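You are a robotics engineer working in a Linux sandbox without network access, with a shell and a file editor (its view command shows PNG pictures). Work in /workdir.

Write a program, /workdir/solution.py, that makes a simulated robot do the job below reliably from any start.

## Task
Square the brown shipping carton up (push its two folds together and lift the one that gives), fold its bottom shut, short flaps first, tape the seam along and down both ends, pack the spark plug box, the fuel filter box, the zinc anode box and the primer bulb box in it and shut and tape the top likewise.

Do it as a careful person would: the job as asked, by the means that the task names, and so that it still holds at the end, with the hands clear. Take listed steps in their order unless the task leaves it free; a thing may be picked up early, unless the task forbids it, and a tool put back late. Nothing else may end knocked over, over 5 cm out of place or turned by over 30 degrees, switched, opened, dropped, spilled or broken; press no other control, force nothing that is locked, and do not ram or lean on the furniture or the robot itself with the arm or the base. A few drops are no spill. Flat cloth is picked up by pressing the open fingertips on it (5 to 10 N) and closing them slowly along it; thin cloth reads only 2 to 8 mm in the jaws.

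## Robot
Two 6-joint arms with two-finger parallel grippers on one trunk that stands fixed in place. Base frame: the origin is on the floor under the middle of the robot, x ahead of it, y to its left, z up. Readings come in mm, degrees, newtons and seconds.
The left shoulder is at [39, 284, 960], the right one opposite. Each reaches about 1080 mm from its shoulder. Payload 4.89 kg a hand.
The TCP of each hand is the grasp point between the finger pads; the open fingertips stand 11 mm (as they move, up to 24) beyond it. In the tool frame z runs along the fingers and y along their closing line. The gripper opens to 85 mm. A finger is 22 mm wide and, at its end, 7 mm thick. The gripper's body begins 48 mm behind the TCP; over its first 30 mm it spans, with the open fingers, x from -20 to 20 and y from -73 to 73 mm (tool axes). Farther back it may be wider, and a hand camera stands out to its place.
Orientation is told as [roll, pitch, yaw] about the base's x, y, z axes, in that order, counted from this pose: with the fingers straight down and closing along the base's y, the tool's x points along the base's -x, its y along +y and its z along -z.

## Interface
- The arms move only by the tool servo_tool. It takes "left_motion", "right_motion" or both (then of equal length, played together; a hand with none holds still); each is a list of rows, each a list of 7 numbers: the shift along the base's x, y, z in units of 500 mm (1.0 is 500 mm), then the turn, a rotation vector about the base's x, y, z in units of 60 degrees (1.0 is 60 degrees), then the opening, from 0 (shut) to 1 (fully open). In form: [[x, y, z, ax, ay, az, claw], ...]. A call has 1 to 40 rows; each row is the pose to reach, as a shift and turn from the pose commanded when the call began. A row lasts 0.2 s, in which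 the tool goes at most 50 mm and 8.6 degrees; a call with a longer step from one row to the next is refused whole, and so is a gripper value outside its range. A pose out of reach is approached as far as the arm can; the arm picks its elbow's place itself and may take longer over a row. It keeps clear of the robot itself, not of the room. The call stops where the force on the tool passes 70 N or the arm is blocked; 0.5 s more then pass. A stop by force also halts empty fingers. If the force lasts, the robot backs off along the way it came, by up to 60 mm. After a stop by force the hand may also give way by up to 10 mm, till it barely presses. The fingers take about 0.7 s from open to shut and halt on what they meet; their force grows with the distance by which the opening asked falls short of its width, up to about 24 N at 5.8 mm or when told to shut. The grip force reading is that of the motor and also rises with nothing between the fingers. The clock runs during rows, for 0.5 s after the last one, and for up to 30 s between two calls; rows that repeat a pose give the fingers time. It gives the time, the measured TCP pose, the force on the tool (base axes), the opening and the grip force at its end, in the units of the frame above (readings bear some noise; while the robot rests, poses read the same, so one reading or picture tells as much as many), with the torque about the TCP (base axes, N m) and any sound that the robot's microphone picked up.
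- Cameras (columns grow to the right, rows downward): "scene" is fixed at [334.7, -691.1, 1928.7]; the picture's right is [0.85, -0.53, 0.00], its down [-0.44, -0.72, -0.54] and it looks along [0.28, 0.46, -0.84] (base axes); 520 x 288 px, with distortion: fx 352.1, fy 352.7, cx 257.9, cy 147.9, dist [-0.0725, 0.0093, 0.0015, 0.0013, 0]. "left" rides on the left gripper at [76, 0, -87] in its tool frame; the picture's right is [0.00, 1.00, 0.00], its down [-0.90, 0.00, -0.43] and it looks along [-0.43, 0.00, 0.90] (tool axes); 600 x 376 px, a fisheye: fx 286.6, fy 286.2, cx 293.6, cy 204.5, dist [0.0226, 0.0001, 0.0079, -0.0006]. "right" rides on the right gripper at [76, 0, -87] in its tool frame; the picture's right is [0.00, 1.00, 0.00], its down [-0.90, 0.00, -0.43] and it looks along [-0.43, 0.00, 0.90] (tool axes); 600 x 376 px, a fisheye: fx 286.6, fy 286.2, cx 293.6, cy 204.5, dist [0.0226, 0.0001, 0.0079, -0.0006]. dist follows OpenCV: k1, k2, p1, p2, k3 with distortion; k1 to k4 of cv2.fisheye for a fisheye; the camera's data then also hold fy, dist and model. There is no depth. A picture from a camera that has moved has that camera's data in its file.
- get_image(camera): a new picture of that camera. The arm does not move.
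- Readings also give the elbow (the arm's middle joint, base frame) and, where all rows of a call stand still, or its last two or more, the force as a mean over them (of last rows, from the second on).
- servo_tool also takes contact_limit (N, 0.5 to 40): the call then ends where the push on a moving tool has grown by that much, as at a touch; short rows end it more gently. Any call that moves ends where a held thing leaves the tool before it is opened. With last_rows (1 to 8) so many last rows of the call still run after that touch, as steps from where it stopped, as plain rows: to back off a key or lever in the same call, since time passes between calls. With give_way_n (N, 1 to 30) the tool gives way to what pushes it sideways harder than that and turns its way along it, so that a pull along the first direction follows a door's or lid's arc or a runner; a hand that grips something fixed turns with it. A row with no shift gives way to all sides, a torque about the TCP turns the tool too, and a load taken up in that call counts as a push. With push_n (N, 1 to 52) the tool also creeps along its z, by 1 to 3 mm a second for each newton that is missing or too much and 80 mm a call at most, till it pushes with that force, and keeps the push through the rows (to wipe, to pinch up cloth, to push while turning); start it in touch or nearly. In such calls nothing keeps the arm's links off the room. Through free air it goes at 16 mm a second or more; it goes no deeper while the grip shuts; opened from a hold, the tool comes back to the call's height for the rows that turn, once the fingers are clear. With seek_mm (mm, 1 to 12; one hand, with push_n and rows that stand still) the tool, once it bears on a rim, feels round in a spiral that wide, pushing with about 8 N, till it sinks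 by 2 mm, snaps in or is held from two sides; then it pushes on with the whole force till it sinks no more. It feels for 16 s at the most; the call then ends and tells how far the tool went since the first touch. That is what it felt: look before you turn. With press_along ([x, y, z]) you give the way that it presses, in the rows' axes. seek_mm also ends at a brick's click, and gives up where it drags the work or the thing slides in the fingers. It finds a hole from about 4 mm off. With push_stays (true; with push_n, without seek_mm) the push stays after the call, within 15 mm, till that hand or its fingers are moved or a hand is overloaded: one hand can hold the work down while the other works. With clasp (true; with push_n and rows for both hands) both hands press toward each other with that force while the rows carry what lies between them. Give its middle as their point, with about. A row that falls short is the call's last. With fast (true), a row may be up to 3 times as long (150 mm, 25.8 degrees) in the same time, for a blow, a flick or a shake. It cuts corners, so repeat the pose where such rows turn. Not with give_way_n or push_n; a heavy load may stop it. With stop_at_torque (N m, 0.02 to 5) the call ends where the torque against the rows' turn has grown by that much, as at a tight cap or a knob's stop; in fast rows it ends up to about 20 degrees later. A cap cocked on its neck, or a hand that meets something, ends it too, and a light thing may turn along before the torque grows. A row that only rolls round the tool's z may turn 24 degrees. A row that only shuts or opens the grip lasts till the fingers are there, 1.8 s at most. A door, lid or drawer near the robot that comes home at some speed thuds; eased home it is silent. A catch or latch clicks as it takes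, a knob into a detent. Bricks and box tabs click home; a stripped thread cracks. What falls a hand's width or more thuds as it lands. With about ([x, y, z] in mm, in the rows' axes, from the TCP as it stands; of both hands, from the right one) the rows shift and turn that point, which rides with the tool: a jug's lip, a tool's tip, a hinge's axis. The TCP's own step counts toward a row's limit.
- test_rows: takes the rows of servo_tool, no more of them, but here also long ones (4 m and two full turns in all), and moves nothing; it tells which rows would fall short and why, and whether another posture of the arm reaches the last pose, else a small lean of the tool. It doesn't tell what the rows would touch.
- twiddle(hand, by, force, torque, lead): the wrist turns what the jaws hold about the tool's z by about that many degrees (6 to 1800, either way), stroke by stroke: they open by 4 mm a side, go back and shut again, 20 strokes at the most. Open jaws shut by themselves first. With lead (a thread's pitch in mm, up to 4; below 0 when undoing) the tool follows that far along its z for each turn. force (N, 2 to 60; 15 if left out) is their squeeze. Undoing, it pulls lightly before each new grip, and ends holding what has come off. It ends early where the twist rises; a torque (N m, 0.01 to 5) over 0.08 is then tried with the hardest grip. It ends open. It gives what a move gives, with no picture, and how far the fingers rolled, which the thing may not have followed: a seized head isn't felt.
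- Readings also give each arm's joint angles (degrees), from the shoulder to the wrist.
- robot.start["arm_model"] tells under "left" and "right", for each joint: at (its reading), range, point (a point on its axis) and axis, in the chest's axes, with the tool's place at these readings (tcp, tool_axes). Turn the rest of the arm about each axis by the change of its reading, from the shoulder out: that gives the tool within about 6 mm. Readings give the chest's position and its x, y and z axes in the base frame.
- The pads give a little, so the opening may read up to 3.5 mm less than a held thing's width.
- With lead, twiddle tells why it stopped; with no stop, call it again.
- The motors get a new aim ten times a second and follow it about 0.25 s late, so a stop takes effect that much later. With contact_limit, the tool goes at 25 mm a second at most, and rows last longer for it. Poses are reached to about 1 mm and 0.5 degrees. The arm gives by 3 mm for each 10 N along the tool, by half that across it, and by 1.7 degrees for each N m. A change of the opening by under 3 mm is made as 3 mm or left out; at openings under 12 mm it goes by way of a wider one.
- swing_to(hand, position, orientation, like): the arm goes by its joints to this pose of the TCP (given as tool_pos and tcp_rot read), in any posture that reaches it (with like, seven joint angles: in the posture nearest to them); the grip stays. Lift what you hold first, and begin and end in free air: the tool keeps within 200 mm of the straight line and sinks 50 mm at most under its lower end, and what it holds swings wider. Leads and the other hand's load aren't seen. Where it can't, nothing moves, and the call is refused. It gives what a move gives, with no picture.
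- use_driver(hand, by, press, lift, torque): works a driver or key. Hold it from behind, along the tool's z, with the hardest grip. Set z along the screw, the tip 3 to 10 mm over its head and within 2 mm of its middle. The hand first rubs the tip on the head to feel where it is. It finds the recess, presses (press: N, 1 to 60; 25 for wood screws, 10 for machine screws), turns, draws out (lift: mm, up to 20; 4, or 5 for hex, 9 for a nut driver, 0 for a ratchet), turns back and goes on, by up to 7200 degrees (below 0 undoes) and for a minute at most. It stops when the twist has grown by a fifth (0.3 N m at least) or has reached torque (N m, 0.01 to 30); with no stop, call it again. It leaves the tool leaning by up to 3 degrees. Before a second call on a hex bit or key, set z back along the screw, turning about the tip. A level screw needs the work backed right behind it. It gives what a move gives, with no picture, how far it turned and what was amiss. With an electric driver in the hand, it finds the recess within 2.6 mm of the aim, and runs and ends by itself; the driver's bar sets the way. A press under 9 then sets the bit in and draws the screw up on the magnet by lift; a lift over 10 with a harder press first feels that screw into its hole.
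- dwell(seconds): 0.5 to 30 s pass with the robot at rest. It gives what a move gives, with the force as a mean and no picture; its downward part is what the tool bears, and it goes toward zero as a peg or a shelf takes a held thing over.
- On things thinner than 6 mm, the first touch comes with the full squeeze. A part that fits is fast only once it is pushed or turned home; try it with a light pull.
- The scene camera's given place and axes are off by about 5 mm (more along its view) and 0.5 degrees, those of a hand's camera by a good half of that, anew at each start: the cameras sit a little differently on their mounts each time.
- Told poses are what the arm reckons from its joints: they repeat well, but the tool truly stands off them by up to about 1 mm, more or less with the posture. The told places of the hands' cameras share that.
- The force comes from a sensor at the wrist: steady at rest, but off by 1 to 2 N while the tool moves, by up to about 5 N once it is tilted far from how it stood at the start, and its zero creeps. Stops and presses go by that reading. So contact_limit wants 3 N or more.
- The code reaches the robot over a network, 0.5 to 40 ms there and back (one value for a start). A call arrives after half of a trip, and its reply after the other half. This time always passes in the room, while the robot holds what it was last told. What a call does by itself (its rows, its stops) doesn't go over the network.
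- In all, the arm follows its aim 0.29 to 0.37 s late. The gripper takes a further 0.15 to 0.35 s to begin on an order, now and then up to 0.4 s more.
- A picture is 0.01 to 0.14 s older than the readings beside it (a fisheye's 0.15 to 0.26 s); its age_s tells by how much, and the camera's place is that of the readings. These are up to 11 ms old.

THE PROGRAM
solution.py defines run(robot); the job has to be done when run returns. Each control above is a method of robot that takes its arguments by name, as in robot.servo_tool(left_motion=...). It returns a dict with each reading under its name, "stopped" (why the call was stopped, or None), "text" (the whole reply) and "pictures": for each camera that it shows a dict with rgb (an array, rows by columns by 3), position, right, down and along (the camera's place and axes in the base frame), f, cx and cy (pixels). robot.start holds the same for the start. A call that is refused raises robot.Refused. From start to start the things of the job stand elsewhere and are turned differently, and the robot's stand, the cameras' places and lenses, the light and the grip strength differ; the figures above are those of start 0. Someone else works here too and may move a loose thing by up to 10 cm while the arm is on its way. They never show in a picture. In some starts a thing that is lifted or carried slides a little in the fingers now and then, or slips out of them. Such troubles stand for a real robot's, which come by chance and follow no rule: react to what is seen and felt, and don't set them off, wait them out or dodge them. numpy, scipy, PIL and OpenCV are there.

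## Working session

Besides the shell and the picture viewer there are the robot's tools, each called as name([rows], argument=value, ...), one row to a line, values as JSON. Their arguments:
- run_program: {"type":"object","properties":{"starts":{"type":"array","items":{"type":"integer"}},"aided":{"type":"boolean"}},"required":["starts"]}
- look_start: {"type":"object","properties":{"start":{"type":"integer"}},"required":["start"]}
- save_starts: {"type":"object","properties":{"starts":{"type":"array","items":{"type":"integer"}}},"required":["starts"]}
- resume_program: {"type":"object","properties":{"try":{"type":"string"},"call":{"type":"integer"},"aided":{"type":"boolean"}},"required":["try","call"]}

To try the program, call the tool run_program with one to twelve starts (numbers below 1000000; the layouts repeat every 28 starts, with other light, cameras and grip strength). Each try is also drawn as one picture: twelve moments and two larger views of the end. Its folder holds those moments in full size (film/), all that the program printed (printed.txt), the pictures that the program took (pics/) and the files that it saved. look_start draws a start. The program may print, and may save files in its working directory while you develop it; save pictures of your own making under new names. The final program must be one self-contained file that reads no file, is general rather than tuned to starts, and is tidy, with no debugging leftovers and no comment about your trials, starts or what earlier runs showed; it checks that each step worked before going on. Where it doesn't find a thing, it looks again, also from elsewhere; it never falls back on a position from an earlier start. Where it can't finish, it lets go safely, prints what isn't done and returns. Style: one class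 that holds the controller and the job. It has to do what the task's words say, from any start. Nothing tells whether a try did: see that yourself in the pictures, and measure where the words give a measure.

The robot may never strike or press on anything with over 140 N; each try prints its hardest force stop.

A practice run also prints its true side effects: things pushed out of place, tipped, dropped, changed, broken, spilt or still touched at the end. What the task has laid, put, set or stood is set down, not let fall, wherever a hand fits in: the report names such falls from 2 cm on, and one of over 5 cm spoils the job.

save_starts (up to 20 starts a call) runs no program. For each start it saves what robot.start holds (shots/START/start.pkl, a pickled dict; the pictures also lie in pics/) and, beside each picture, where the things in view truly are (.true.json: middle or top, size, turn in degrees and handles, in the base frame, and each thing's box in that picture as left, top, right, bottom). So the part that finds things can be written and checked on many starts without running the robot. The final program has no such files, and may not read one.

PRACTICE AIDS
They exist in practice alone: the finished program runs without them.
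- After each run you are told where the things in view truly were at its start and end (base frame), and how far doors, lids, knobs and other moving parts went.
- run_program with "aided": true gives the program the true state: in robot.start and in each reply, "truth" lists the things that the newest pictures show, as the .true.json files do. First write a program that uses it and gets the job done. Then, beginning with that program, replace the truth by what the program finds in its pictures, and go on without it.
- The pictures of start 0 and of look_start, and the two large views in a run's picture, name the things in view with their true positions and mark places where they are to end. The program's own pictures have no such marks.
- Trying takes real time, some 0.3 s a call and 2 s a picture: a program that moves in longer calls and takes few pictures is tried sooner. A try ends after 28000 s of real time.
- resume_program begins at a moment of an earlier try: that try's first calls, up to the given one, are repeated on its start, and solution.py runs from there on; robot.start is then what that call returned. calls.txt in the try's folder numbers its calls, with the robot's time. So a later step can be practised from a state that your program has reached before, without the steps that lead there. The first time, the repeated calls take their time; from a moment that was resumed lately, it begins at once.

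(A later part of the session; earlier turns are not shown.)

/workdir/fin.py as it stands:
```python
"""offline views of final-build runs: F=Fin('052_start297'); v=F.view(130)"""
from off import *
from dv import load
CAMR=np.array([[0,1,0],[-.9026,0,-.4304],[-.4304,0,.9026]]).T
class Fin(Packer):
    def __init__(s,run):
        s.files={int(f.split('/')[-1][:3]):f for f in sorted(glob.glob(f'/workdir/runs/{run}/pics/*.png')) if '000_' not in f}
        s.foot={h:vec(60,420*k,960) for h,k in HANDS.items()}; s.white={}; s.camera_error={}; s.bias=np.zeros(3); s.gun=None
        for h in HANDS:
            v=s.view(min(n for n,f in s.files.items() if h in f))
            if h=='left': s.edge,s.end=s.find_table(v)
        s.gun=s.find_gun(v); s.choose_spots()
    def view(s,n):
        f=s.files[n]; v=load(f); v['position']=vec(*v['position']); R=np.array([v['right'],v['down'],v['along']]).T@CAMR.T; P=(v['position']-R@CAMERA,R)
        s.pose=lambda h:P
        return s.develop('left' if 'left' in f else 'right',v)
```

View /workdir/o.png

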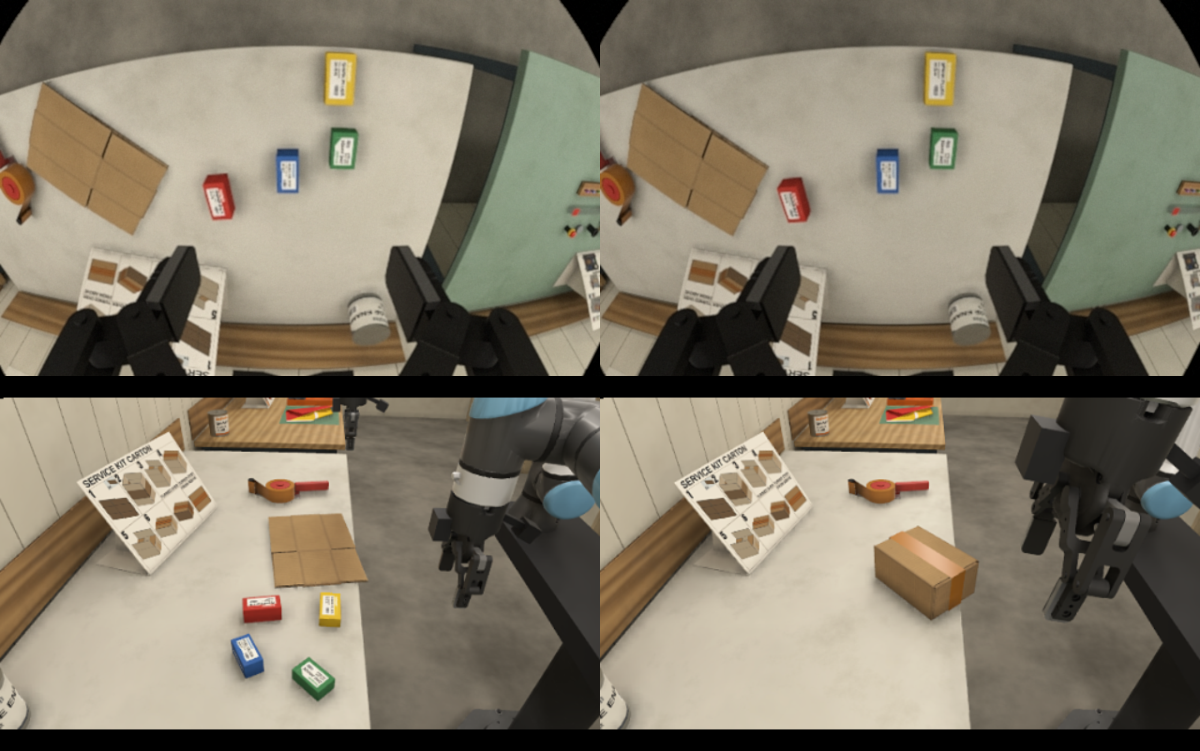

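run_program(starts=[560017,560019,560021,560026,560000,560003,560009,560015,560024,560027,560001,560006])

```text
start 560017: the program ran to its end; ended at 1269 s after 540 calls; force stops 0; side effects: none; picture: runs/084_start560017/film.png
truly, at the start (base frame, mm): brown shipping carton middle [762.0, -69.0, 742.0], turned -84.0 degrees; spark plug box middle [705.0, 222.0, 754.0], turned 43.0 degrees; brown shipping carton inside top [718.0, -73.0, 818.0], turned -84.0 degrees; fuel filter box middle [877.0, 264.0, 760.0], turned 112.0 degrees; zinc anode box middle [843.0, 94.0, 755.0], turned 9.0 degrees; primer bulb box middle [976.0, 29.0, 761.0], turned -114.0 degrees; brown shipping carton back bottom flap middle [689.0, -227.0, 751.0], turned to 0.0 degrees (shut 90.0, open 0.0); brown shipping carton back wall middle [777.0, -218.0, 751.0], turned to 178.0 degrees (shut 90.0, open 0.0); brown shipping carton front bottom flap middle [674.0, -77.0, 742.0], turned to 0.0 degrees (shut 90.0, open 0.0); brown shipping carton left bottom flap middle [674.0, -42.0, 748.0], turned to 0.0 degrees (shut 90.0, open 0.0); brown shipping carton left wall middle [759.0, -34.0, 748.0], turned to 2.0 degrees (shut 90.0, open 0.0); brown shipping carton back top flap middle [866.0, -209.0, 751.0], turned to 0.0 degrees (shut 90.0, open 0.0); brown shipping carton front top flap middle [851.0, -60.0, 742.0], turned to 0.0 degrees (shut 90.0, open 0.0); brown shipping carton left top flap middle [843.0, -25.0, 748.0], turned to 0.0 degrees (shut 90.0, open 0.0)
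truly, at the end (base frame, mm): brown shipping carton middle [779.0, -60.0, 792.0], turned -45.0 degrees; brown shipping carton back top flap middle [697.0, -141.0, 843.0], turned to 89.8 degrees (shut 90.0, open 0.0); brown shipping carton right top flap middle [776.0, -167.0, 839.0], turned to 89.7 degrees (shut 90.0, open 0.0)
truly, parts that move: brown shipping carton back bottom flap turns from 90 (shut) to 0 (open) degrees: 0 at the start, 0 to 90.3 on the way, 90 at the end; brown shipping carton back wall turns from 90 (shut) to 0 (open) degrees: 178 at the start, 45 to 178 on the way, 90.4 at the end; brown shipping carton front bottom flap turns from 90 (shut) to 0 (open) degrees: 0 at the start, 0 to 90.1 on the way, 90 at the end; brown shipping carton left bottom flap turns from 90 (shut) to 0 (open) degrees: 0 at the start, 0 to 93.6 on the way, 89.7 at the end; brown shipping carton left wall turns from 90 (shut) to 0 (open) degrees: 2 at the start, 2 to 135 on the way, 89.6 at the end; brown shipping carton back top flap turns from 90 (shut) to 0 (open) degrees: 0 at the start, -1.9 to 90.1 on the way, 89.8 at the end; brown shipping carton front top flap turns from 90 (shut) to 0 (open) degrees: 0 at the start, -0.3 to 90.3 on the way, 90 at the end; brown shipping carton left top flap turns from 90 (shut) to 0 (open) degrees: 0 at the start, 0 to 93.2 on the way, 89.7 at the end
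Trouble while trying to make room for the carton: there is nothing firm under the fingers
Trouble while trying to shut and tape the bottom: stopped in row 3 (right hand): the held thing left the tool; the commanded pose is now the measured one
Trouble while trying to shut and tape the bottom: stopped in row 3 (right hand): the held thing left the tool; the commanded pose is now the measured one
Trouble while trying to pack the zinc anode box: stopped in row 4 (left hand): the held thing left the tool; the commanded pose is now the measured one
The carton is packed and taped.

start 560019: the program ran to its end; ended at 839 s after 349 calls; force stops 0; side effects: none; picture: runs/084_start560019/film.png
truly, at the start (base frame, mm): brown shipping carton middle [726.0, -182.0, 742.0], turned -93.0 degrees; spark plug box middle [713.0, 103.0, 754.0], turned -32.0 degrees; brown shipping carton inside top [681.0, -180.0, 818.0], turned -93.0 degrees; fuel filter box middle [685.0, 259.0, 760.0], turned 172.0 degrees; zinc anode box middle [789.0, 223.0, 755.0], turned 17.0 degrees; primer bulb box middle [861.0, 38.0, 761.0], turned -10.0 degrees; brown shipping carton back bottom flap middle [630.0, -328.0, 751.0], turned to 0.0 degrees (shut 90.0, open 0.0); brown shipping carton front bottom flap middle [637.0, -178.0, 742.0], turned to 0.0 degrees (shut 90.0, open 0.0); brown shipping carton left bottom flap middle [643.0, -143.0, 748.0], turned to 0.0 degrees (shut 90.0, open 0.0); brown shipping carton right bottom flap middle [633.0, -363.0, 744.0], turned to -0.0 degrees (shut 90.0, open 0.0); brown shipping carton back wall middle [719.0, -332.0, 751.0], turned to 178.0 degrees (shut 90.0, open 0.0); brown shipping carton left wall middle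 [728.0, -147.0, 748.0], turned to 2.0 degrees (shut 90.0, open 0.0); brown shipping carton right wall middle [717.0, -367.0, 744.0], turned to 2.0 degrees (shut 90.0, open 0.0); brown shipping carton back top flap middle [808.0, -336.0, 751.0], turned to 0.0 degrees (shut 90.0, open 0.0); brown shipping carton front top flap middle [815.0, -186.0, 742.0], turned to 0.0 degrees (shut 90.0, open 0.0); brown shipping carton left top flap middle [812.0, -151.0, 748.0], turned to 0.0 degrees (shut 90.0, open 0.0)
truly, at the end (base frame, mm): brown shipping carton middle [778.0, -59.0, 792.0], turned -46.0 degrees; brown shipping carton back top flap middle [698.0, -142.0, 843.0], turned to 89.8 degrees (shut 90.0, open 0.0); brown shipping carton right top flap middle [775.0, -167.0, 839.0], turned to 89.7 degrees (shut 90.0, open 0.0)
truly, parts that move: brown shipping carton back bottom flap turns from 90 (shut) to 0 (open) degrees: 0 at the start, 0 to 90.3 on the way, 90 at the end; brown shipping carton front bottom flap turns from 90 (shut) to 0 (open) degrees: 0 at the start, 0 to 90.1 on the way, 90 at the end; brown shipping carton left bottom flap turns from 90 (shut) to 0 (open) degrees: 0 at the start, 0 to 90 on the way, 89.7 at the end; brown shipping carton right bottom flap turns from 90 (shut) to 0 (open) degrees: -0 at the start, -0.1 to 93.1 on the way, 89.7 at the end; brown shipping carton back wall turns from 90 (shut) to 0 (open) degrees: 178 at the start, 45 to 178 on the way, 91.5 at the end; brown shipping carton left wall turns from 90 (shut) to 0 (open) degrees: 2 at the start, 2 to 135 on the way, 88.5 at the end; brown shipping carton right wall turns from 90 (shut) to 0 (open) degrees: 2 at the start, 2 to 135 on the way, 88.5 at the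 end; brown shipping carton back top flap turns from 90 (shut) to 0 (open) degrees: 0 at the start, -1.7 to 90.1 on the way, 89.8 at the end
The carton is packed and taped.

start 560021: the program ran to its end; ended at 900 s after 382 calls; force stops 0; side effects: none; picture: runs/084_start560021/film.png
truly, at the start (base frame, mm): spark plug box middle [758.0, 38.0, 754.0], turned 30.0 degrees; brown shipping carton inside top [774.0, -155.0, 818.0], turned -87.0 degrees; fuel filter box middle [778.0, 239.0, 760.0], turned -159.0 degrees; zinc anode box middle [887.0, 34.0, 755.0], turned -101.0 degrees; primer bulb box middle [986.0, 220.0, 761.0], turned 133.0 degrees; brown shipping carton front bottom flap middle [730.0, -157.0, 742.0], turned to 0.0 degrees (shut 90.0, open 0.0); brown shipping carton left bottom flap middle [732.0, -122.0, 748.0], turned to 0.0 degrees (shut 90.0, open 0.0); brown shipping carton back bottom flap middle [737.0, -307.0, 751.0], turned to 0.0 degrees (shut 90.0, open 0.0); brown shipping carton left wall middle [817.0, -118.0, 748.0], turned to 2.0 degrees (shut 90.0, open 0.0); brown shipping carton back wall middle [825.0, -302.0, 751.0], turned to 178.0 degrees (shut 90.0, open 0.0)
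truly, at the end (base frame, mm): brown shipping carton middle [811.0, -58.0, 792.0], turned -45.0 degrees; brown shipping carton back top flap middle [731.0, -141.0, 843.0], turned to 90.0 degrees (shut 90.0, open 0.0)
truly, parts that move: brown shipping carton front bottom flap turns from 90 (shut) to 0 (open) degrees: 0 at the start, -0.1 to 90.3 on the way, 90 at the end; brown shipping carton left bottom flap turns from 90 (shut) to 0 (open) degrees: 0 at the start, 0 to 92.6 on the way, 89.7 at the end; brown shipping carton back bottom flap turns from 90 (shut) to 0 (open) degrees: 0 at the start, -0.2 to 90.3 on the way, 90 at the end; brown shipping carton left wall turns from 90 (shut) to 0 (open) degrees: 2 at the start, 2 to 135 on the way, 88.9 at the end; brown shipping carton back wall turns from 90 (shut) to 0 (open) degrees: 178 at the start, 45 to 178 on the way, 91.1 at the end; brown shipping carton left top flap turns from 90 (shut) to 0 (open) degrees: 0 at the start, 0 to 90 on the way, 89.8 at the end; brown shipping carton front top flap turns from 90 (shut) to 0 (open) degrees: 0 at the start, 0 to 90.3 on the way, 90.1 at the end; brown shipping carton back top flap turns from 90 (shut) to 0 (open) degrees: 0 at the start, -1.4 to 90.3 on the way, 90 at the end
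The carton is packed and taped.

start 560026: the program ran to its end; ended at 882 s after 385 calls; force stops 0; side effects: none; picture: runs/084_start560026/film.png
truly, at the start (base frame, mm): brown shipping carton middle [692.0, -170.0, 742.0], turned -91.0 degrees; spark plug box middle [671.0, 159.0, 754.0], turned -105.0 degrees; brown shipping carton inside top [648.0, -169.0, 818.0], turned -91.0 degrees; fuel filter box middle [839.0, 160.0, 760.0], turned -105.0 degrees; zinc anode box middle [722.0, 6.0, 755.0], turned 132.0 degrees; primer bulb box middle [963.0, 30.0, 761.0], turned 67.0 degrees; brown shipping carton back bottom flap middle [601.0, -318.0, 751.0], turned to 0.0 degrees (shut 90.0, open 0.0); brown shipping carton front bottom flap middle [603.0, -169.0, 742.0], turned to 0.0 degrees (shut 90.0, open 0.0); brown shipping carton left bottom flap middle [608.0, -134.0, 748.0], turned to 0.0 degrees (shut 90.0, open 0.0); brown shipping carton back wall middle [690.0, -320.0, 751.0], turned to 178.0 degrees (shut 90.0, open 0.0); brown shipping carton left wall middle [693.0, -135.0, 748.0], turned to 2.0 degrees (shut 90.0, open 0.0); brown shipping carton back top flap middle [778.0, -322.0, 751.0], turned to 0.0 degrees (shut 90.0, open 0.0); brown shipping carton front top flap middle [781.0, -172.0, 742.0], turned to 0.0 degrees (shut 90.0, open 0.0); brown shipping carton left top flap middle [778.0, -137.0, 748.0], turned to 0.0 degrees (shut 90.0, open 0.0)
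truly, at the end (base frame, mm): brown shipping carton middle [777.0, -59.0, 792.0], turned -45.0 degrees; brown shipping carton back top flap middle [697.0, -142.0, 843.0], turned to 89.8 degrees (shut 90.0, open 0.0); brown shipping carton right top flap middle [775.0, -167.0, 839.0], turned to 89.7 degrees (shut 90.0, open 0.0)
truly, parts that move: brown shipping carton back bottom flap turns from 90 (shut) to 0 (open) degrees: 0 at the start, 0 to 90.3 on the way, 90 at the end; brown shipping carton front bottom flap turns from 90 (shut) to 0 (open) degrees: 0 at the start, 0 to 90.1 on the way, 90 at the end; brown shipping carton left bottom flap turns from 90 (shut) to 0 (open) degrees: 0 at the start, 0 to 93.6 on the way, 89.7 at the end; brown shipping carton back wall turns from 90 (shut) to 0 (open) degrees: 178 at the start, 45 to 178 on the way, 90.8 at the end; brown shipping carton left wall turns from 90 (shut) to 0 (open) degrees: 2 at the start, 2 to 135 on the way, 89.2 at the end; brown shipping carton back top flap turns from 90 (shut) to 0 (open) degrees: 0 at the start, -1.9 to 90.1 on the way, 89.8 at the end; brown shipping carton front top flap turns from 90 (shut) to 0 (open) degrees: 0 at the start, 0 to 90.3 on the way, 90 at the end; brown shipping carton left top flap turns from 90 (shut) to 0 (open) degrees: 0 at the start, 0 to 90 on the way, 89.7 at the end
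The carton is packed and taped.

start 560000: the program ran to its end; ended at 895 s after 382 calls; force stops 0; side effects: none; picture: runs/084_start560000/film.png
truly, at the start (base frame, mm): brown shipping carton middle [753.0, -225.0, 742.0], turned -95.0 degrees; spark plug box middle [715.0, 136.0, 754.0], turned -68.0 degrees; brown shipping carton inside top [709.0, -221.0, 818.0], turned -95.0 degrees; fuel filter box middle [819.0, 188.0, 760.0], turned -132.0 degrees; zinc anode box middle [762.0, -1.0, 755.0], turned -135.0 degrees; primer bulb box middle [901.0, 9.0, 761.0], turned -19.0 degrees; brown shipping carton back bottom flap middle [651.0, -366.0, 751.0], turned to 0.0 degrees (shut 90.0, open 0.0); brown shipping carton back wall middle [740.0, -374.0, 751.0], turned to 178.0 degrees (shut 90.0, open 0.0); brown shipping carton front bottom flap middle [665.0, -217.0, 742.0], turned to 0.0 degrees (shut 90.0, open 0.0); brown shipping carton back top flap middle [828.0, -382.0, 751.0], turned to 0.0 degrees (shut 90.0, open 0.0); brown shipping carton left bottom flap middle [672.0, -182.0, 748.0], turned to 0.0 degrees (shut 90.0, open 0.0); brown shipping carton left wall middle [756.0, -190.0, 748.0], turned to 2.0 degrees (shut 90.0, open 0.0); brown shipping carton front top flap middle [842.0, -233.0, 742.0], turned to 0.0 degrees (shut 90.0, open 0.0); brown shipping carton left top flap middle [841.0, -197.0, 748.0], turned to 0.0 degrees (shut 90.0, open 0.0); red tape gun middle [852.0, -609.0, 769.0], turned 11.0 degrees
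truly, at the end (base frame, mm): brown shipping carton middle [778.0, -60.0, 792.0], turned -46.0 degrees; brown shipping carton back top flap middle [696.0, -141.0, 843.0], turned to 89.8 degrees (shut 90.0, open 0.0); brown shipping carton right top flap middle [774.0, -167.0, 839.0], turned to 89.7 degrees (shut 90.0, open 0.0)
truly, parts that move: brown shipping carton back bottom flap turns from 90 (shut) to 0 (open) degrees: 0 at the start, -0.2 to 90.3 on the way, 90 at the end; brown shipping carton back wall turns from 90 (shut) to 0 (open) degrees: 178 at the start, 45 to 178 on the way, 90.9 at the end; brown shipping carton front bottom flap turns from 90 (shut) to 0 (open) degrees: 0 at the start, -0.1 to 90.2 on the way, 90 at the end; brown shipping carton back top flap turns from 90 (shut) to 0 (open) degrees: 0 at the start, -2.1 to 90.1 on the way, 89.8 at the end; brown shipping carton left bottom flap turns from 90 (shut) to 0 (open) degrees: 0 at the start, 0 to 93.4 on the way, 89.7 at the end; brown shipping carton left wall turns from 90 (shut) to 0 (open) degrees: 2 at the start, 2 to 135 on the way, 89.1 at the end; brown shipping carton front top flap turns from 90 (shut) to 0 (open) degrees: 0 at the start, 0 to 90.3 on the way, 90 at the end; brown shipping carton left top flap turns from 90 (shut) to 0 (open) degrees: 0 at the start, 0 to 90 on the way, 89.7 at the end
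The carton is packed and taped.

start 560003: the program ran to its end; ended at 863 s after 359 calls; force stops 0; side effects: none; picture: runs/084_start560003/film.png
truly, at the start (base frame, mm): spark plug box middle [802.0, 250.0, 754.0], turned 41.0 degrees; brown shipping carton inside top [808.0, -217.0, 818.0], turned -111.0 degrees; fuel filter box middle [865.0, 143.0, 760.0], turned -90.0 degrees; zinc anode box middle [754.0, 2.0, 755.0], turned -111.0 degrees; primer bulb box middle [992.0, -19.0, 761.0], turned 0.0 degrees; brown shipping carton back bottom flap middle [714.0, -342.0, 751.0], turned to 0.0 degrees (shut 90.0, open 0.0); brown shipping carton right bottom flap middle [705.0, -376.0, 744.0], turned to -0.0 degrees (shut 90.0, open 0.0); brown shipping carton back wall middle [797.0, -373.0, 751.0], turned to 178.0 degrees (shut 90.0, open 0.0); brown shipping carton front bottom flap middle [766.0, -202.0, 742.0], turned to 0.0 degrees (shut 90.0, open 0.0); brown shipping carton left bottom flap middle [782.0, -170.0, 748.0], turned to 0.0 degrees (shut 90.0, open 0.0); brown shipping carton left wall middle [862.0, -200.0, 748.0], turned to 2.0 degrees (shut 90.0, open 0.0); brown shipping carton back top flap middle [880.0, -404.0, 751.0], turned to 0.0 degrees (shut 90.0, open 0.0); brown shipping carton front top flap middle [933.0, -264.0, 742.0], turned to 0.0 degrees (shut 90.0, open 0.0); brown shipping carton left top flap middle [942.0, -230.0, 748.0], turned to 0.0 degrees (shut 90.0, open 0.0); red tape gun middle [930.0, -547.0, 769.0], turned 6.0 degrees
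truly, at the end (base frame, mm): brown shipping carton middle [777.0, -57.0, 792.0], turned -46.0 degrees; brown shipping carton back top flap middle [696.0, -139.0, 843.0], turned to 90.0 degrees (shut 90.0, open 0.0); brown shipping carton right top flap middle [774.0, -165.0, 839.0], turned to 89.8 degrees (shut 90.0, open 0.0)
truly, parts that move: brown shipping carton back bottom flap turns from 90 (shut) to 0 (open) degrees: 0 at the start, 0 to 90.3 on the way, 90 at the end; brown shipping carton right bottom flap turns from 90 (shut) to 0 (open) degrees: -0 at the start, -0 to 93.7 on the way, 89.7 at the end; brown shipping carton back wall turns from 90 (shut) to 0 (open) degrees: 178 at the start, 45 to 178 on the way, 90.9 at the end; brown shipping carton front bottom flap turns from 90 (shut) to 0 (open) degrees: 0 at the start, -0.1 to 90.3 on the way, 90 at the end; brown shipping carton left bottom flap turns from 90 (shut) to 0 (open) degrees: 0 at the start, 0 to 93.2 on the way, 89.7 at the end; brown shipping carton left wall turns from 90 (shut) to 0 (open) degrees: 2 at the start, 2 to 135 on the way, 89.1 at the end; brown shipping carton back top flap turns from 90 (shut) to 0 (open) degrees: 0 at the start, -1.3 to 90.3 on the way, 90 at the end; brown shipping carton front top flap turns from 90 (shut) to 0 (open) degrees: 0 at the start, -0.3 to 90.3 on the way, 90.1 at the end
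The carton is packed and taped.

start 560009: the program ran to its end; ended at 1128 s after 481 calls; force stops 0; side effects: none; picture: runs/084_start560009/film.png
truly, at the start (base frame, mm): brown shipping carton middle [883.0, -221.0, 742.0], turned -79.0 degrees; spark plug box middle [797.0, -6.0, 754.0], turned -101.0 degrees; brown shipping carton inside top [839.0, -229.0, 818.0], turned -79.0 degrees; fuel filter box middle [828.0, 83.0, 760.0], turned -179.0 degrees; zinc anode box middle [914.0, 1.0, 755.0], turned -65.0 degrees; primer bulb box middle [1014.0, 161.0, 761.0], turned 103.0 degrees; brown shipping carton front bottom flap middle [796.0, -237.0, 742.0], turned to 0.0 degrees (shut 90.0, open 0.0); brown shipping carton left bottom flap middle [793.0, -202.0, 748.0], turned to 0.0 degrees (shut 90.0, open 0.0); brown shipping carton back bottom flap middle [824.0, -385.0, 751.0], turned to 0.0 degrees (shut 90.0, open 0.0); brown shipping carton right bottom flap middle [834.0, -418.0, 744.0], turned to -0.0 degrees (shut 90.0, open 0.0); brown shipping carton left wall middle [876.0, -186.0, 748.0], turned to 2.0 degrees (shut 90.0, open 0.0); brown shipping carton back wall middle [911.0, -368.0, 751.0], turned to 178.0 degrees (shut 90.0, open 0.0)
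truly, at the end (base frame, mm): brown shipping carton middle [857.0, -60.0, 792.0], turned -45.0 degrees
truly, parts that move: brown shipping carton front bottom flap turns from 90 (shut) to 0 (open) degrees: 0 at the start, -0.1 to 90.2 on the way, 90 at the end; brown shipping carton left bottom flap turns from 90 (shut) to 0 (open) degrees: 0 at the start, 0 to 93.4 on the way, 89.7 at the end; brown shipping carton back bottom flap turns from 90 (shut) to 0 (open) degrees: 0 at the start, -0.3 to 90.3 on the way, 90 at the end; brown shipping carton right bottom flap turns from 90 (shut) to 0 (open) degrees: -0 at the start, -0 to 93.7 on the way, 89.7 at the end; brown shipping carton left wall turns from 90 (shut) to 0 (open) degrees: 2 at the start, 2 to 135 on the way, 88.8 at the end; brown shipping carton back wall turns from 90 (shut) to 0 (open) degrees: 178 at the start, 45 to 178 on the way, 91.2 at the end; brown shipping carton left top flap turns from 90 (shut) to 0 (open) degrees: 0 at the start, 0 to 93.1 on the way, 89.7 at the end; brown shipping carton front top flap turns from 90 (shut) to 0 (open) degrees: 0 at the start, -0.1 to 90.3 on the way, 90 at the end
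Trouble while trying to make room for the carton: stopped in row 5 (left hand): the held thing left the tool; the commanded pose is now the measured one
Trouble while trying to make room for the carton: stopped in row 6 (left hand): the held thing left the tool; the commanded pose is now the measured one
Trouble while trying to pack the primer bulb box: the primer bulb box meets something on its way in
The carton is packed and taped.

start 560015: the program ran to its end; ended at 937 s after 382 calls; force stops 0; side effects: none; picture: runs/084_start560015/film.png
truly, at the start (base frame, mm): spark plug box middle [670.0, 137.0, 754.0], turned -101.0 degrees; brown shipping carton inside top [780.0, -95.0, 818.0], turned -90.0 degrees; fuel filter box middle [805.0, 282.0, 760.0], turned 24.0 degrees; zinc anode box middle [763.0, 166.0, 755.0], turned 162.0 degrees; primer bulb box middle [932.0, 124.0, 761.0], turned -7.0 degrees; brown shipping carton back bottom flap middle [736.0, -245.0, 751.0], turned to 0.0 degrees (shut 90.0, open 0.0); brown shipping carton front bottom flap middle [736.0, -95.0, 742.0], turned to 0.0 degrees (shut 90.0, open 0.0); brown shipping carton left bottom flap middle [740.0, -60.0, 748.0], turned to 0.0 degrees (shut 90.0, open 0.0); brown shipping carton back wall middle [825.0, -245.0, 751.0], turned to 178.0 degrees (shut 90.0, open 0.0); brown shipping carton left wall middle [825.0, -60.0, 748.0], turned to 2.0 degrees (shut 90.0, open 0.0)
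truly, at the end (base frame, mm): brown shipping carton middle [777.0, -58.0, 792.0], turned -46.0 degrees; brown shipping carton back top flap middle [696.0, -140.0, 843.0], turned to 89.8 degrees (shut 90.0, open 0.0); brown shipping carton right top flap middle [774.0, -166.0, 839.0], turned to 89.7 degrees (shut 90.0, open 0.0)
truly, parts that move: brown shipping carton back bottom flap turns from 90 (shut) to 0 (open) degrees: 0 at the start, -0.2 to 90.3 on the way, 90 at the end; brown shipping carton front bottom flap turns from 90 (shut) to 0 (open) degrees: 0 at the start, 0 to 90.2 on the way, 90 at the end; brown shipping carton left bottom flap turns from 90 (shut) to 0 (open) degrees: 0 at the start, 0 to 92.8 on the way, 89.7 at the end; brown shipping carton back wall turns from 90 (shut) to 0 (open) degrees: 178 at the start, 45 to 178 on the way, 90.8 at the end; brown shipping carton left wall turns from 90 (shut) to 0 (open) degrees: 2 at the start, 2 to 135 on the way, 89.2 at the end; brown shipping carton left top flap turns from 90 (shut) to 0 (open) degrees: 0 at the start, 0 to 90 on the way, 89.7 at the end; brown shipping carton front top flap turns from 90 (shut) to 0 (open) degrees: 0 at the start, 0 to 90.3 on the way, 90 at the end; brown shipping carton back top flap turns from 90 (shut) to 0 (open) degrees: 0 at the start, -1.4 to 90.2 on the way, 89.8 at the end
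The carton is packed and taped.

start 560024: the program ran to its end; ended at 1034 s after 433 calls; force stops 0; side effects: none; picture: runs/084_start560024/film.png
truly, at the start (base frame, mm): spark plug box middle [786.0, 12.0, 754.0], turned 100.0 degrees; brown shipping carton inside top [884.0, -204.0, 818.0], turned -134.0 degrees; fuel filter box middle [775.0, 220.0, 760.0], turned 107.0 degrees; zinc anode box middle [884.0, 6.0, 755.0], turned 157.0 degrees; primer bulb box middle [822.0, 114.0, 761.0], turned 26.0 degrees; brown shipping carton right bottom flap middle [726.0, -309.0, 744.0], turned to -0.0 degrees (shut 90.0, open 0.0); brown shipping carton back bottom flap middle [747.0, -281.0, 751.0], turned to 0.0 degrees (shut 90.0, open 0.0); brown shipping carton right wall middle [786.0, -368.0, 744.0], turned to 2.0 degrees (shut 90.0, open 0.0); brown shipping carton back wall middle [811.0, -343.0, 751.0], turned to 178.0 degrees (shut 90.0, open 0.0); brown shipping carton back top flap middle [875.0, -405.0, 751.0], turned to 0.0 degrees (shut 90.0, open 0.0); brown shipping carton front bottom flap middle [852.0, -174.0, 742.0], turned to 0.0 degrees (shut 90.0, open 0.0); brown shipping carton left bottom flap middle [879.0, -151.0, 748.0], turned to 0.0 degrees (shut 90.0, open 0.0); brown shipping carton left wall middle [940.0, -210.0, 748.0], turned to 2.0 degrees (shut 90.0, open 0.0); brown shipping carton front top flap middle [979.0, -298.0, 742.0], turned to 0.0 degrees (shut 90.0, open 0.0); red tape gun middle [844.0, -606.0, 769.0], turned 10.0 degrees; brown shipping carton left top flap middle [1001.0, -270.0, 748.0], turned to 0.0 degrees (shut 90.0, open 0.0)
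truly, at the end (base frame, mm): brown shipping carton middle [780.0, -60.0, 792.0], turned -45.0 degrees; brown shipping carton back top flap middle [698.0, -142.0, 843.0], turned to 89.7 degrees (shut 90.0, open 0.0); brown shipping carton right top flap middle [777.0, -167.0, 839.0], turned to 89.7 degrees (shut 90.0, open 0.0)
truly, parts that move: brown shipping carton right bottom flap turns from 90 (shut) to 0 (open) degrees: -0 at the start, -0 to 93.3 on the way, 89.7 at the end; brown shipping carton back bottom flap turns from 90 (shut) to 0 (open) degrees: 0 at the start, -0.3 to 90.3 on the way, 90 at the end; brown shipping carton right wall turns from 90 (shut) to 0 (open) degrees: 2 at the start, 2 to 135 on the way, 89.6 at the end; brown shipping carton back wall turns from 90 (shut) to 0 (open) degrees: 178 at the start, 45 to 178 on the way, 90.4 at the end; brown shipping carton back top flap turns from 90 (shut) to 0 (open) degrees: 0 at the start, -1.8 to 90.1 on the way, 89.7 at the end; brown shipping carton front bottom flap turns from 90 (shut) to 0 (open) degrees: 0 at the start, -0.1 to 90.3 on the way, 90 at the end; brown shipping carton left bottom flap turns from 90 (shut) to 0 (open) degrees: 0 at the start, 0 to 93.1 on the way, 89.7 at the end; brown shipping carton left wall turns from 90 (shut) to 0 (open) degrees: 2 at the start, 2 to 135 on the way, 89.6 at the end
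Trouble while trying to make room for the carton: stopped in row 6 (left hand): the held thing left the tool; the commanded pose is now the measured one
Trouble while trying to shut and tape the bottom: stopped in row 39 (right hand): the held thing left the tool; the commanded pose is now the measured one
The carton is packed and taped.

start 560027: the program ran to its end; ended at 927 s after 385 calls; force stops 0; side effects: none; picture: runs/084_start560027/film.png
truly, at the start (base frame, mm): brown shipping carton middle [769.0, -63.0, 742.0], turned -73.0 degrees; spark plug box middle [697.0, 230.0, 754.0], turned -149.0 degrees; brown shipping carton inside top [726.0, -76.0, 818.0], turned -73.0 degrees; fuel filter box middle [719.0, 121.0, 760.0], turned 162.0 degrees; zinc anode box middle [996.0, 259.0, 755.0], turned 134.0 degrees; primer bulb box middle [841.0, 196.0, 761.0], turned 23.0 degrees; brown shipping carton front bottom flap middle [684.0, -88.0, 742.0], turned to 0.0 degrees (shut 90.0, open 0.0); brown shipping carton left bottom flap middle [677.0, -54.0, 748.0], turned to 0.0 degrees (shut 90.0, open 0.0); brown shipping carton back bottom flap middle [727.0, -232.0, 751.0], turned to 0.0 degrees (shut 90.0, open 0.0); brown shipping carton left wall middle [759.0, -29.0, 748.0], turned to 2.0 degrees (shut 90.0, open 0.0); brown shipping carton back wall middle [812.0, -206.0, 751.0], turned to 178.0 degrees (shut 90.0, open 0.0); brown shipping carton right wall middle [822.0, -240.0, 744.0], turned to 2.0 degrees (shut 90.0, open 0.0)
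truly, at the end (base frame, mm): brown shipping carton middle [779.0, -60.0, 792.0], turned -46.0 degrees; brown shipping carton back top flap middle [698.0, -142.0, 843.0], turned to 90.0 degrees (shut 90.0, open 0.0); brown shipping carton right top flap middle [776.0, -167.0, 839.0], turned to 89.8 degrees (shut 90.0, open 0.0)
truly, parts that move: brown shipping carton front bottom flap turns from 90 (shut) to 0 (open) degrees: 0 at the start, 0 to 90.3 on the way, 90 at the end; brown shipping carton left bottom flap turns from 90 (shut) to 0 (open) degrees: 0 at the start, 0 to 93.7 on the way, 89.7 at the end; brown shipping carton back bottom flap turns from 90 (shut) to 0 (open) degrees: 0 at the start, -0.2 to 90.3 on the way, 90 at the end; brown shipping carton left wall turns from 90 (shut) to 0 (open) degrees: 2 at the start, 2 to 135 on the way, 89.1 at the end; brown shipping carton back wall turns from 90 (shut) to 0 (open) degrees: 178 at the start, 45 to 178 on the way, 90.9 at the end; brown shipping carton right wall turns from 90 (shut) to 0 (open) degrees: 2 at the start, 2 to 135 on the way, 89.1 at the end; brown shipping carton left top flap turns from 90 (shut) to 0 (open) degrees: 0 at the start, 0 to 91.7 on the way, 89.8 at the end; brown shipping carton front top flap turns from 90 (shut) to 0 (open) degrees: 0 at the start, -0.1 to 90.3 on the way, 90.1 at the end
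Trouble while trying to shut and tape the top: stopped in row 7 (right hand): the held thing left the tool; the commanded pose is now the measured one
The carton is packed and taped.

start 560001: the program ran to its end; ended at 889 s after 373 calls; force stops 0; side effects: none; picture: runs/084_start560001/film.png
truly, at the start (base frame, mm): brown shipping carton middle [784.0, -94.0, 742.0], turned -67.0 degrees; spark plug box middle [656.0, 81.0, 754.0], turned -169.0 degrees; brown shipping carton inside top [743.0, -111.0, 818.0], turned -67.0 degrees; fuel filter box middle [654.0, 192.0, 760.0], turned 12.0 degrees; zinc anode box middle [763.0, 149.0, 755.0], turned -86.0 degrees; primer bulb box middle [893.0, 122.0, 761.0], turned -168.0 degrees; brown shipping carton back bottom flap middle [760.0, -266.0, 751.0], turned to 0.0 degrees (shut 90.0, open 0.0); red tape gun middle [835.0, -455.0, 769.0], turned 15.0 degrees; brown shipping carton back wall middle [842.0, -232.0, 751.0], turned to 178.0 degrees (shut 90.0, open 0.0); brown shipping carton front bottom flap middle [702.0, -128.0, 742.0], turned to 0.0 degrees (shut 90.0, open 0.0); brown shipping carton left bottom flap middle [692.0, -95.0, 748.0], turned to 0.0 degrees (shut 90.0, open 0.0); brown shipping carton left wall middle [770.0, -61.0, 748.0], turned to 2.0 degrees (shut 90.0, open 0.0); brown shipping carton left top flap middle [848.0, -28.0, 748.0], turned to 0.0 degrees (shut 90.0, open 0.0); brown shipping carton back top flap middle [924.0, -197.0, 751.0], turned to 0.0 degrees (shut 90.0, open 0.0); brown shipping carton front top flap middle [865.0, -59.0, 742.0], turned to 0.0 degrees (shut 90.0, open 0.0)
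truly, at the end (base frame, mm): brown shipping carton middle [777.0, -61.0, 792.0], turned -45.0 degrees; brown shipping carton back top flap middle [696.0, -143.0, 843.0], turned to 90.0 degrees (shut 90.0, open 0.0); brown shipping carton right top flap middle [775.0, -168.0, 839.0], turned to 89.8 degrees (shut 90.0, open 0.0)
truly, parts that move: brown shipping carton back bottom flap turns from 90 (shut) to 0 (open) degrees: 0 at the start, -0.2 to 90.3 on the way, 90 at the end; brown shipping carton back wall turns from 90 (shut) to 0 (open) degrees: 178 at the start, 45 to 178 on the way, 90.6 at the end; brown shipping carton front bottom flap turns from 90 (shut) to 0 (open) degrees: 0 at the start, 0 to 90.3 on the way, 90 at the end; brown shipping carton left bottom flap turns from 90 (shut) to 0 (open) degrees: 0 at the start, 0 to 93.4 on the way, 89.7 at the end; brown shipping carton left wall turns from 90 (shut) to 0 (open) degrees: 2 at the start, 2 to 135 on the way, 89.4 at the end; brown shipping carton left top flap turns from 90 (shut) to 0 (open) degrees: 0 at the start, 0 to 92.4 on the way, 89.8 at the end; brown shipping carton back top flap turns from 90 (shut) to 0 (open) degrees: 0 at the start, -2 to 90.3 on the way, 90 at the end; brown shipping carton front top flap turns from 90 (shut) to 0 (open) degrees: 0 at the start, 0 to 90.3 on the way, 90.1 at the end
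The carton is packed and taped.

start 560006: the program ran to its end; ended at 921 s after 392 calls; force stops 0; side effects: none; picture: runs/084_start560006/film.png
truly, at the start (base frame, mm): spark plug box middle [729.0, -10.0, 754.0], turned 92.0 degrees; brown shipping carton inside top [784.0, -209.0, 818.0], turned -93.0 degrees; fuel filter box middle [957.0, 154.0, 760.0], turned -145.0 degrees; zinc anode box middle [850.0, 15.0, 755.0], turned -95.0 degrees; primer bulb box middle [984.0, -2.0, 761.0], turned -79.0 degrees; brown shipping carton back bottom flap middle [733.0, -356.0, 751.0], turned to 0.0 degrees (shut 90.0, open 0.0); brown shipping carton back wall middle [821.0, -361.0, 751.0], turned to 178.0 degrees (shut 90.0, open 0.0); brown shipping carton front bottom flap middle [740.0, -207.0, 742.0], turned to 0.0 degrees (shut 90.0, open 0.0); brown shipping carton left bottom flap middle [745.0, -172.0, 748.0], turned to 0.0 degrees (shut 90.0, open 0.0); brown shipping carton back top flap middle [910.0, -365.0, 751.0], turned to 0.0 degrees (shut 90.0, open 0.0)
truly, at the end (base frame, mm): brown shipping carton middle [811.0, -57.0, 792.0], turned -45.0 degrees; brown shipping carton back top flap middle [729.0, -139.0, 843.0], turned to 90.0 degrees (shut 90.0, open 0.0)
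truly, parts that move: brown shipping carton back bottom flap turns from 90 (shut) to 0 (open) degrees: 0 at the start, -0.2 to 90.3 on the way, 90 at the end; brown shipping carton back wall turns from 90 (shut) to 0 (open) degrees: 178 at the start, 45 to 178 on the way, 90.3 at the end; brown shipping carton front bottom flap turns from 90 (shut) to 0 (open) degrees: 0 at the start, -0.1 to 90.3 on the way, 90 at the end; brown shipping carton left bottom flap turns from 90 (shut) to 0 (open) degrees: 0 at the start, 0 to 93 on the way, 89.7 at the end; brown shipping carton back top flap turns from 90 (shut) to 0 (open) degrees: 0 at the start, -2.2 to 90.3 on the way, 90 at the end; brown shipping carton left wall turns from 90 (shut) to 0 (open) degrees: 2 at the start, 2 to 135 on the way, 89.7 at the end; brown shipping carton left top flap turns from 90 (shut) to 0 (open) degrees: 0 at the start, 0 to 90 on the way, 89.8 at the end; brown shipping carton front top flap turns from 90 (shut) to 0 (open) degrees: 0 at the start, 0 to 90.3 on the way, 90.1 at the end
The carton is packed and taped.
```

```bash
cd /workdir && cmp solution.py final_083.py && cmp solution.py runs/084_start560000/solution.py && echo same && python3 chk.py 084; python3 leaf.py 084 2>/dev/null | tail -12; for d in runs/083_* runs/084_*; do echo "$d $(grep -c 'right hand): the held' $d/printed.txt) gun, $(grep -c 'left hand): the held' $d/printed.txt) box, $(grep Trouble $d/printed.txt | grep -vc 'the held') other"; done | grep -v " 0 gun, 0 box, 0 other"; python3 - <<'E'
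import cv2,glob,numpy as np
ims=[]
for d in sorted(glob.glob('/workdir/runs/083_*')+glob.glob('/workdir/runs/084_*')):
    im=cv2.resize(cv2.imread(sorted(glob.glob(d+'/film/*.png'))[-1]),(256,160),interpolation=cv2.INTER_AREA); cv2.putText(im,d.split('start')[-1],(2,12),0,.45,(0,0,255),1); ims.append(im)
cv2.imwrite('/workdir/o2.png',np.vstack([np.hstack(ims[i:i+6]) for i in range(0,24,6)]))
E
```

```text
same
0 084_start560000 [1143. -150. -103.] 0.96 moved [-1. -1.  0.] 0.99
1 084_start560001 [1205. -119.  -81.] 0.99 moved [-1. -0.  0.] 0.99
3 084_start560003 [1233. -179.  -74.] 0.97 moved [-1. -1.  0.] 0.98
6 084_start560006 [1271. -265.  -90.] 0.98 moved [-1. -2. -0.] 0.98
9 084_start560009 [1274. -179.  -91.] 0.97 moved [-4.  1.  1.] 0.99
15 084_start560015 [1220. -168.  -91.] 0.98 moved [ 0. -1.  0.] 0.98
17 084_start560017 [1209.  -97.  -91.] 0.99 moved [0. 1. 0.] 0.99
19 084_start560019 [1074. -398.  -88.] 0.99 moved [-0. -1. -0.] 0.97
21 084_start560021 [1352.  -84.  -90.] 0.77 moved [ 3. -1. -1.] 0.98
24 084_start560024 [1210. -267.  -91.] 0.99 moved [ 0. -1.  0.] 0.99
26 084_start560026 [1188. -169.  -99.] 0.99 moved [ 2. -1.  0.] 0.99
27 084_start560027 [1200.  -20.  -81.] 0.97 moved [-2.  4.  1.] 0.99
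runs/083_start7116 0 gun, 0 box, 1 other
runs/083_start7120 1 gun, 0 box, 0 other
runs/083_start7124 0 gun, 2 box, 0 other
runs/083_start7126 1 gun, 0 box, 0 other
runs/083_start7134 1 gun, 0 box, 0 other
runs/084_start560009 0 gun, 2 box, 1 other
runs/084_start560017 2 gun, 1 box, 1 other
runs/084_start560024 1 gun, 1 box, 0 other
runs/084_start560027 1 gun, 0 box, 0 other
```

View /workdir/o.png

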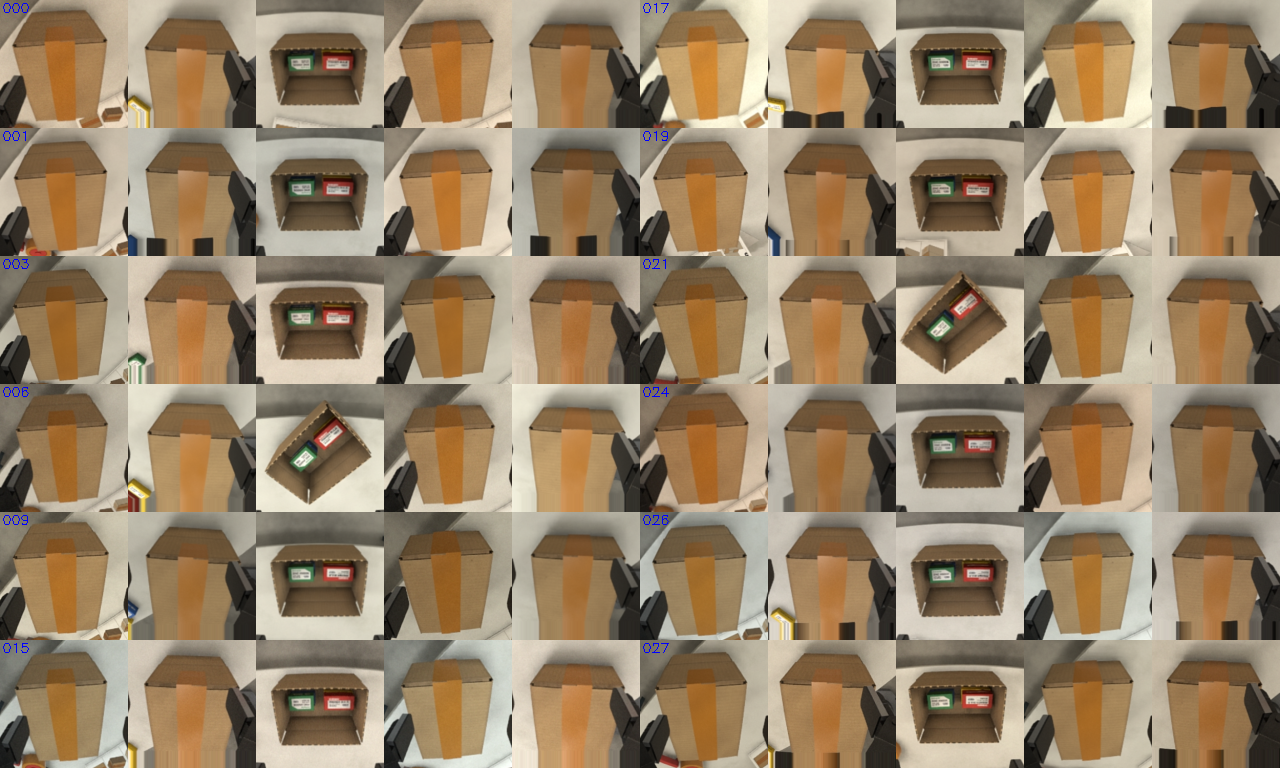

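View /workdir/o2.png

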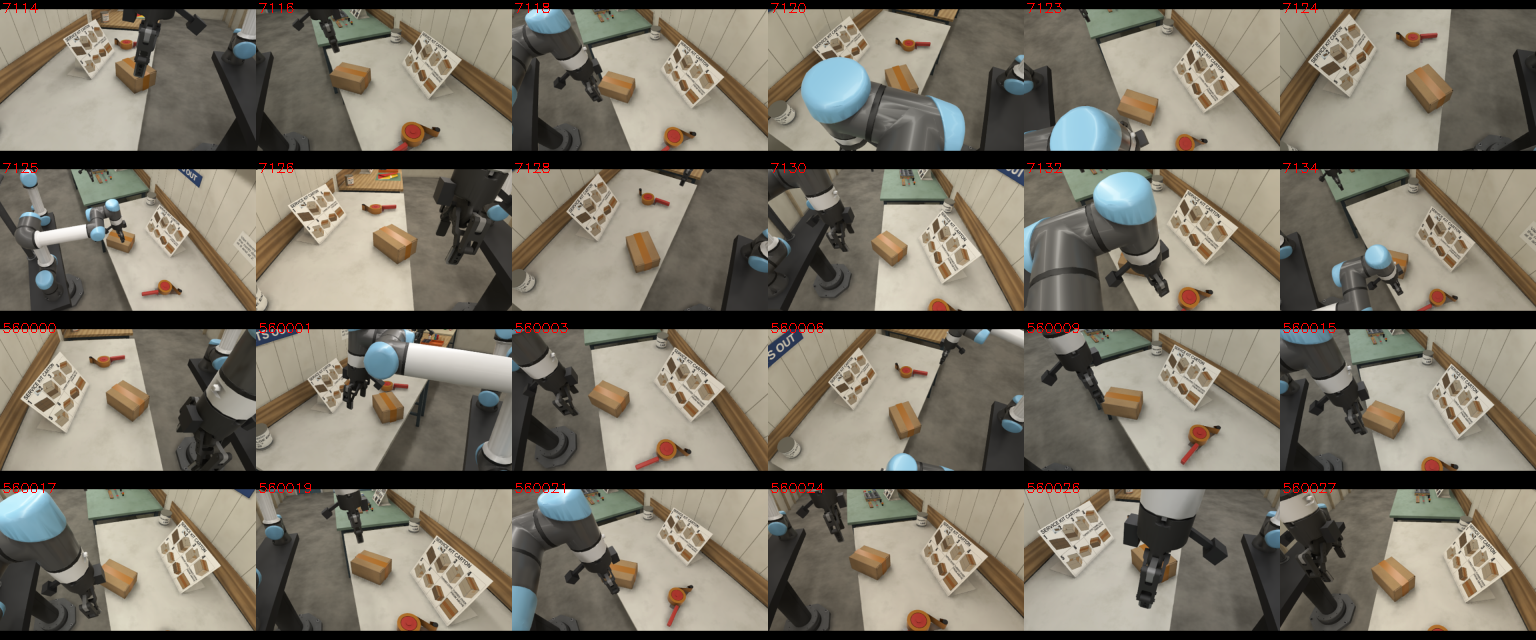

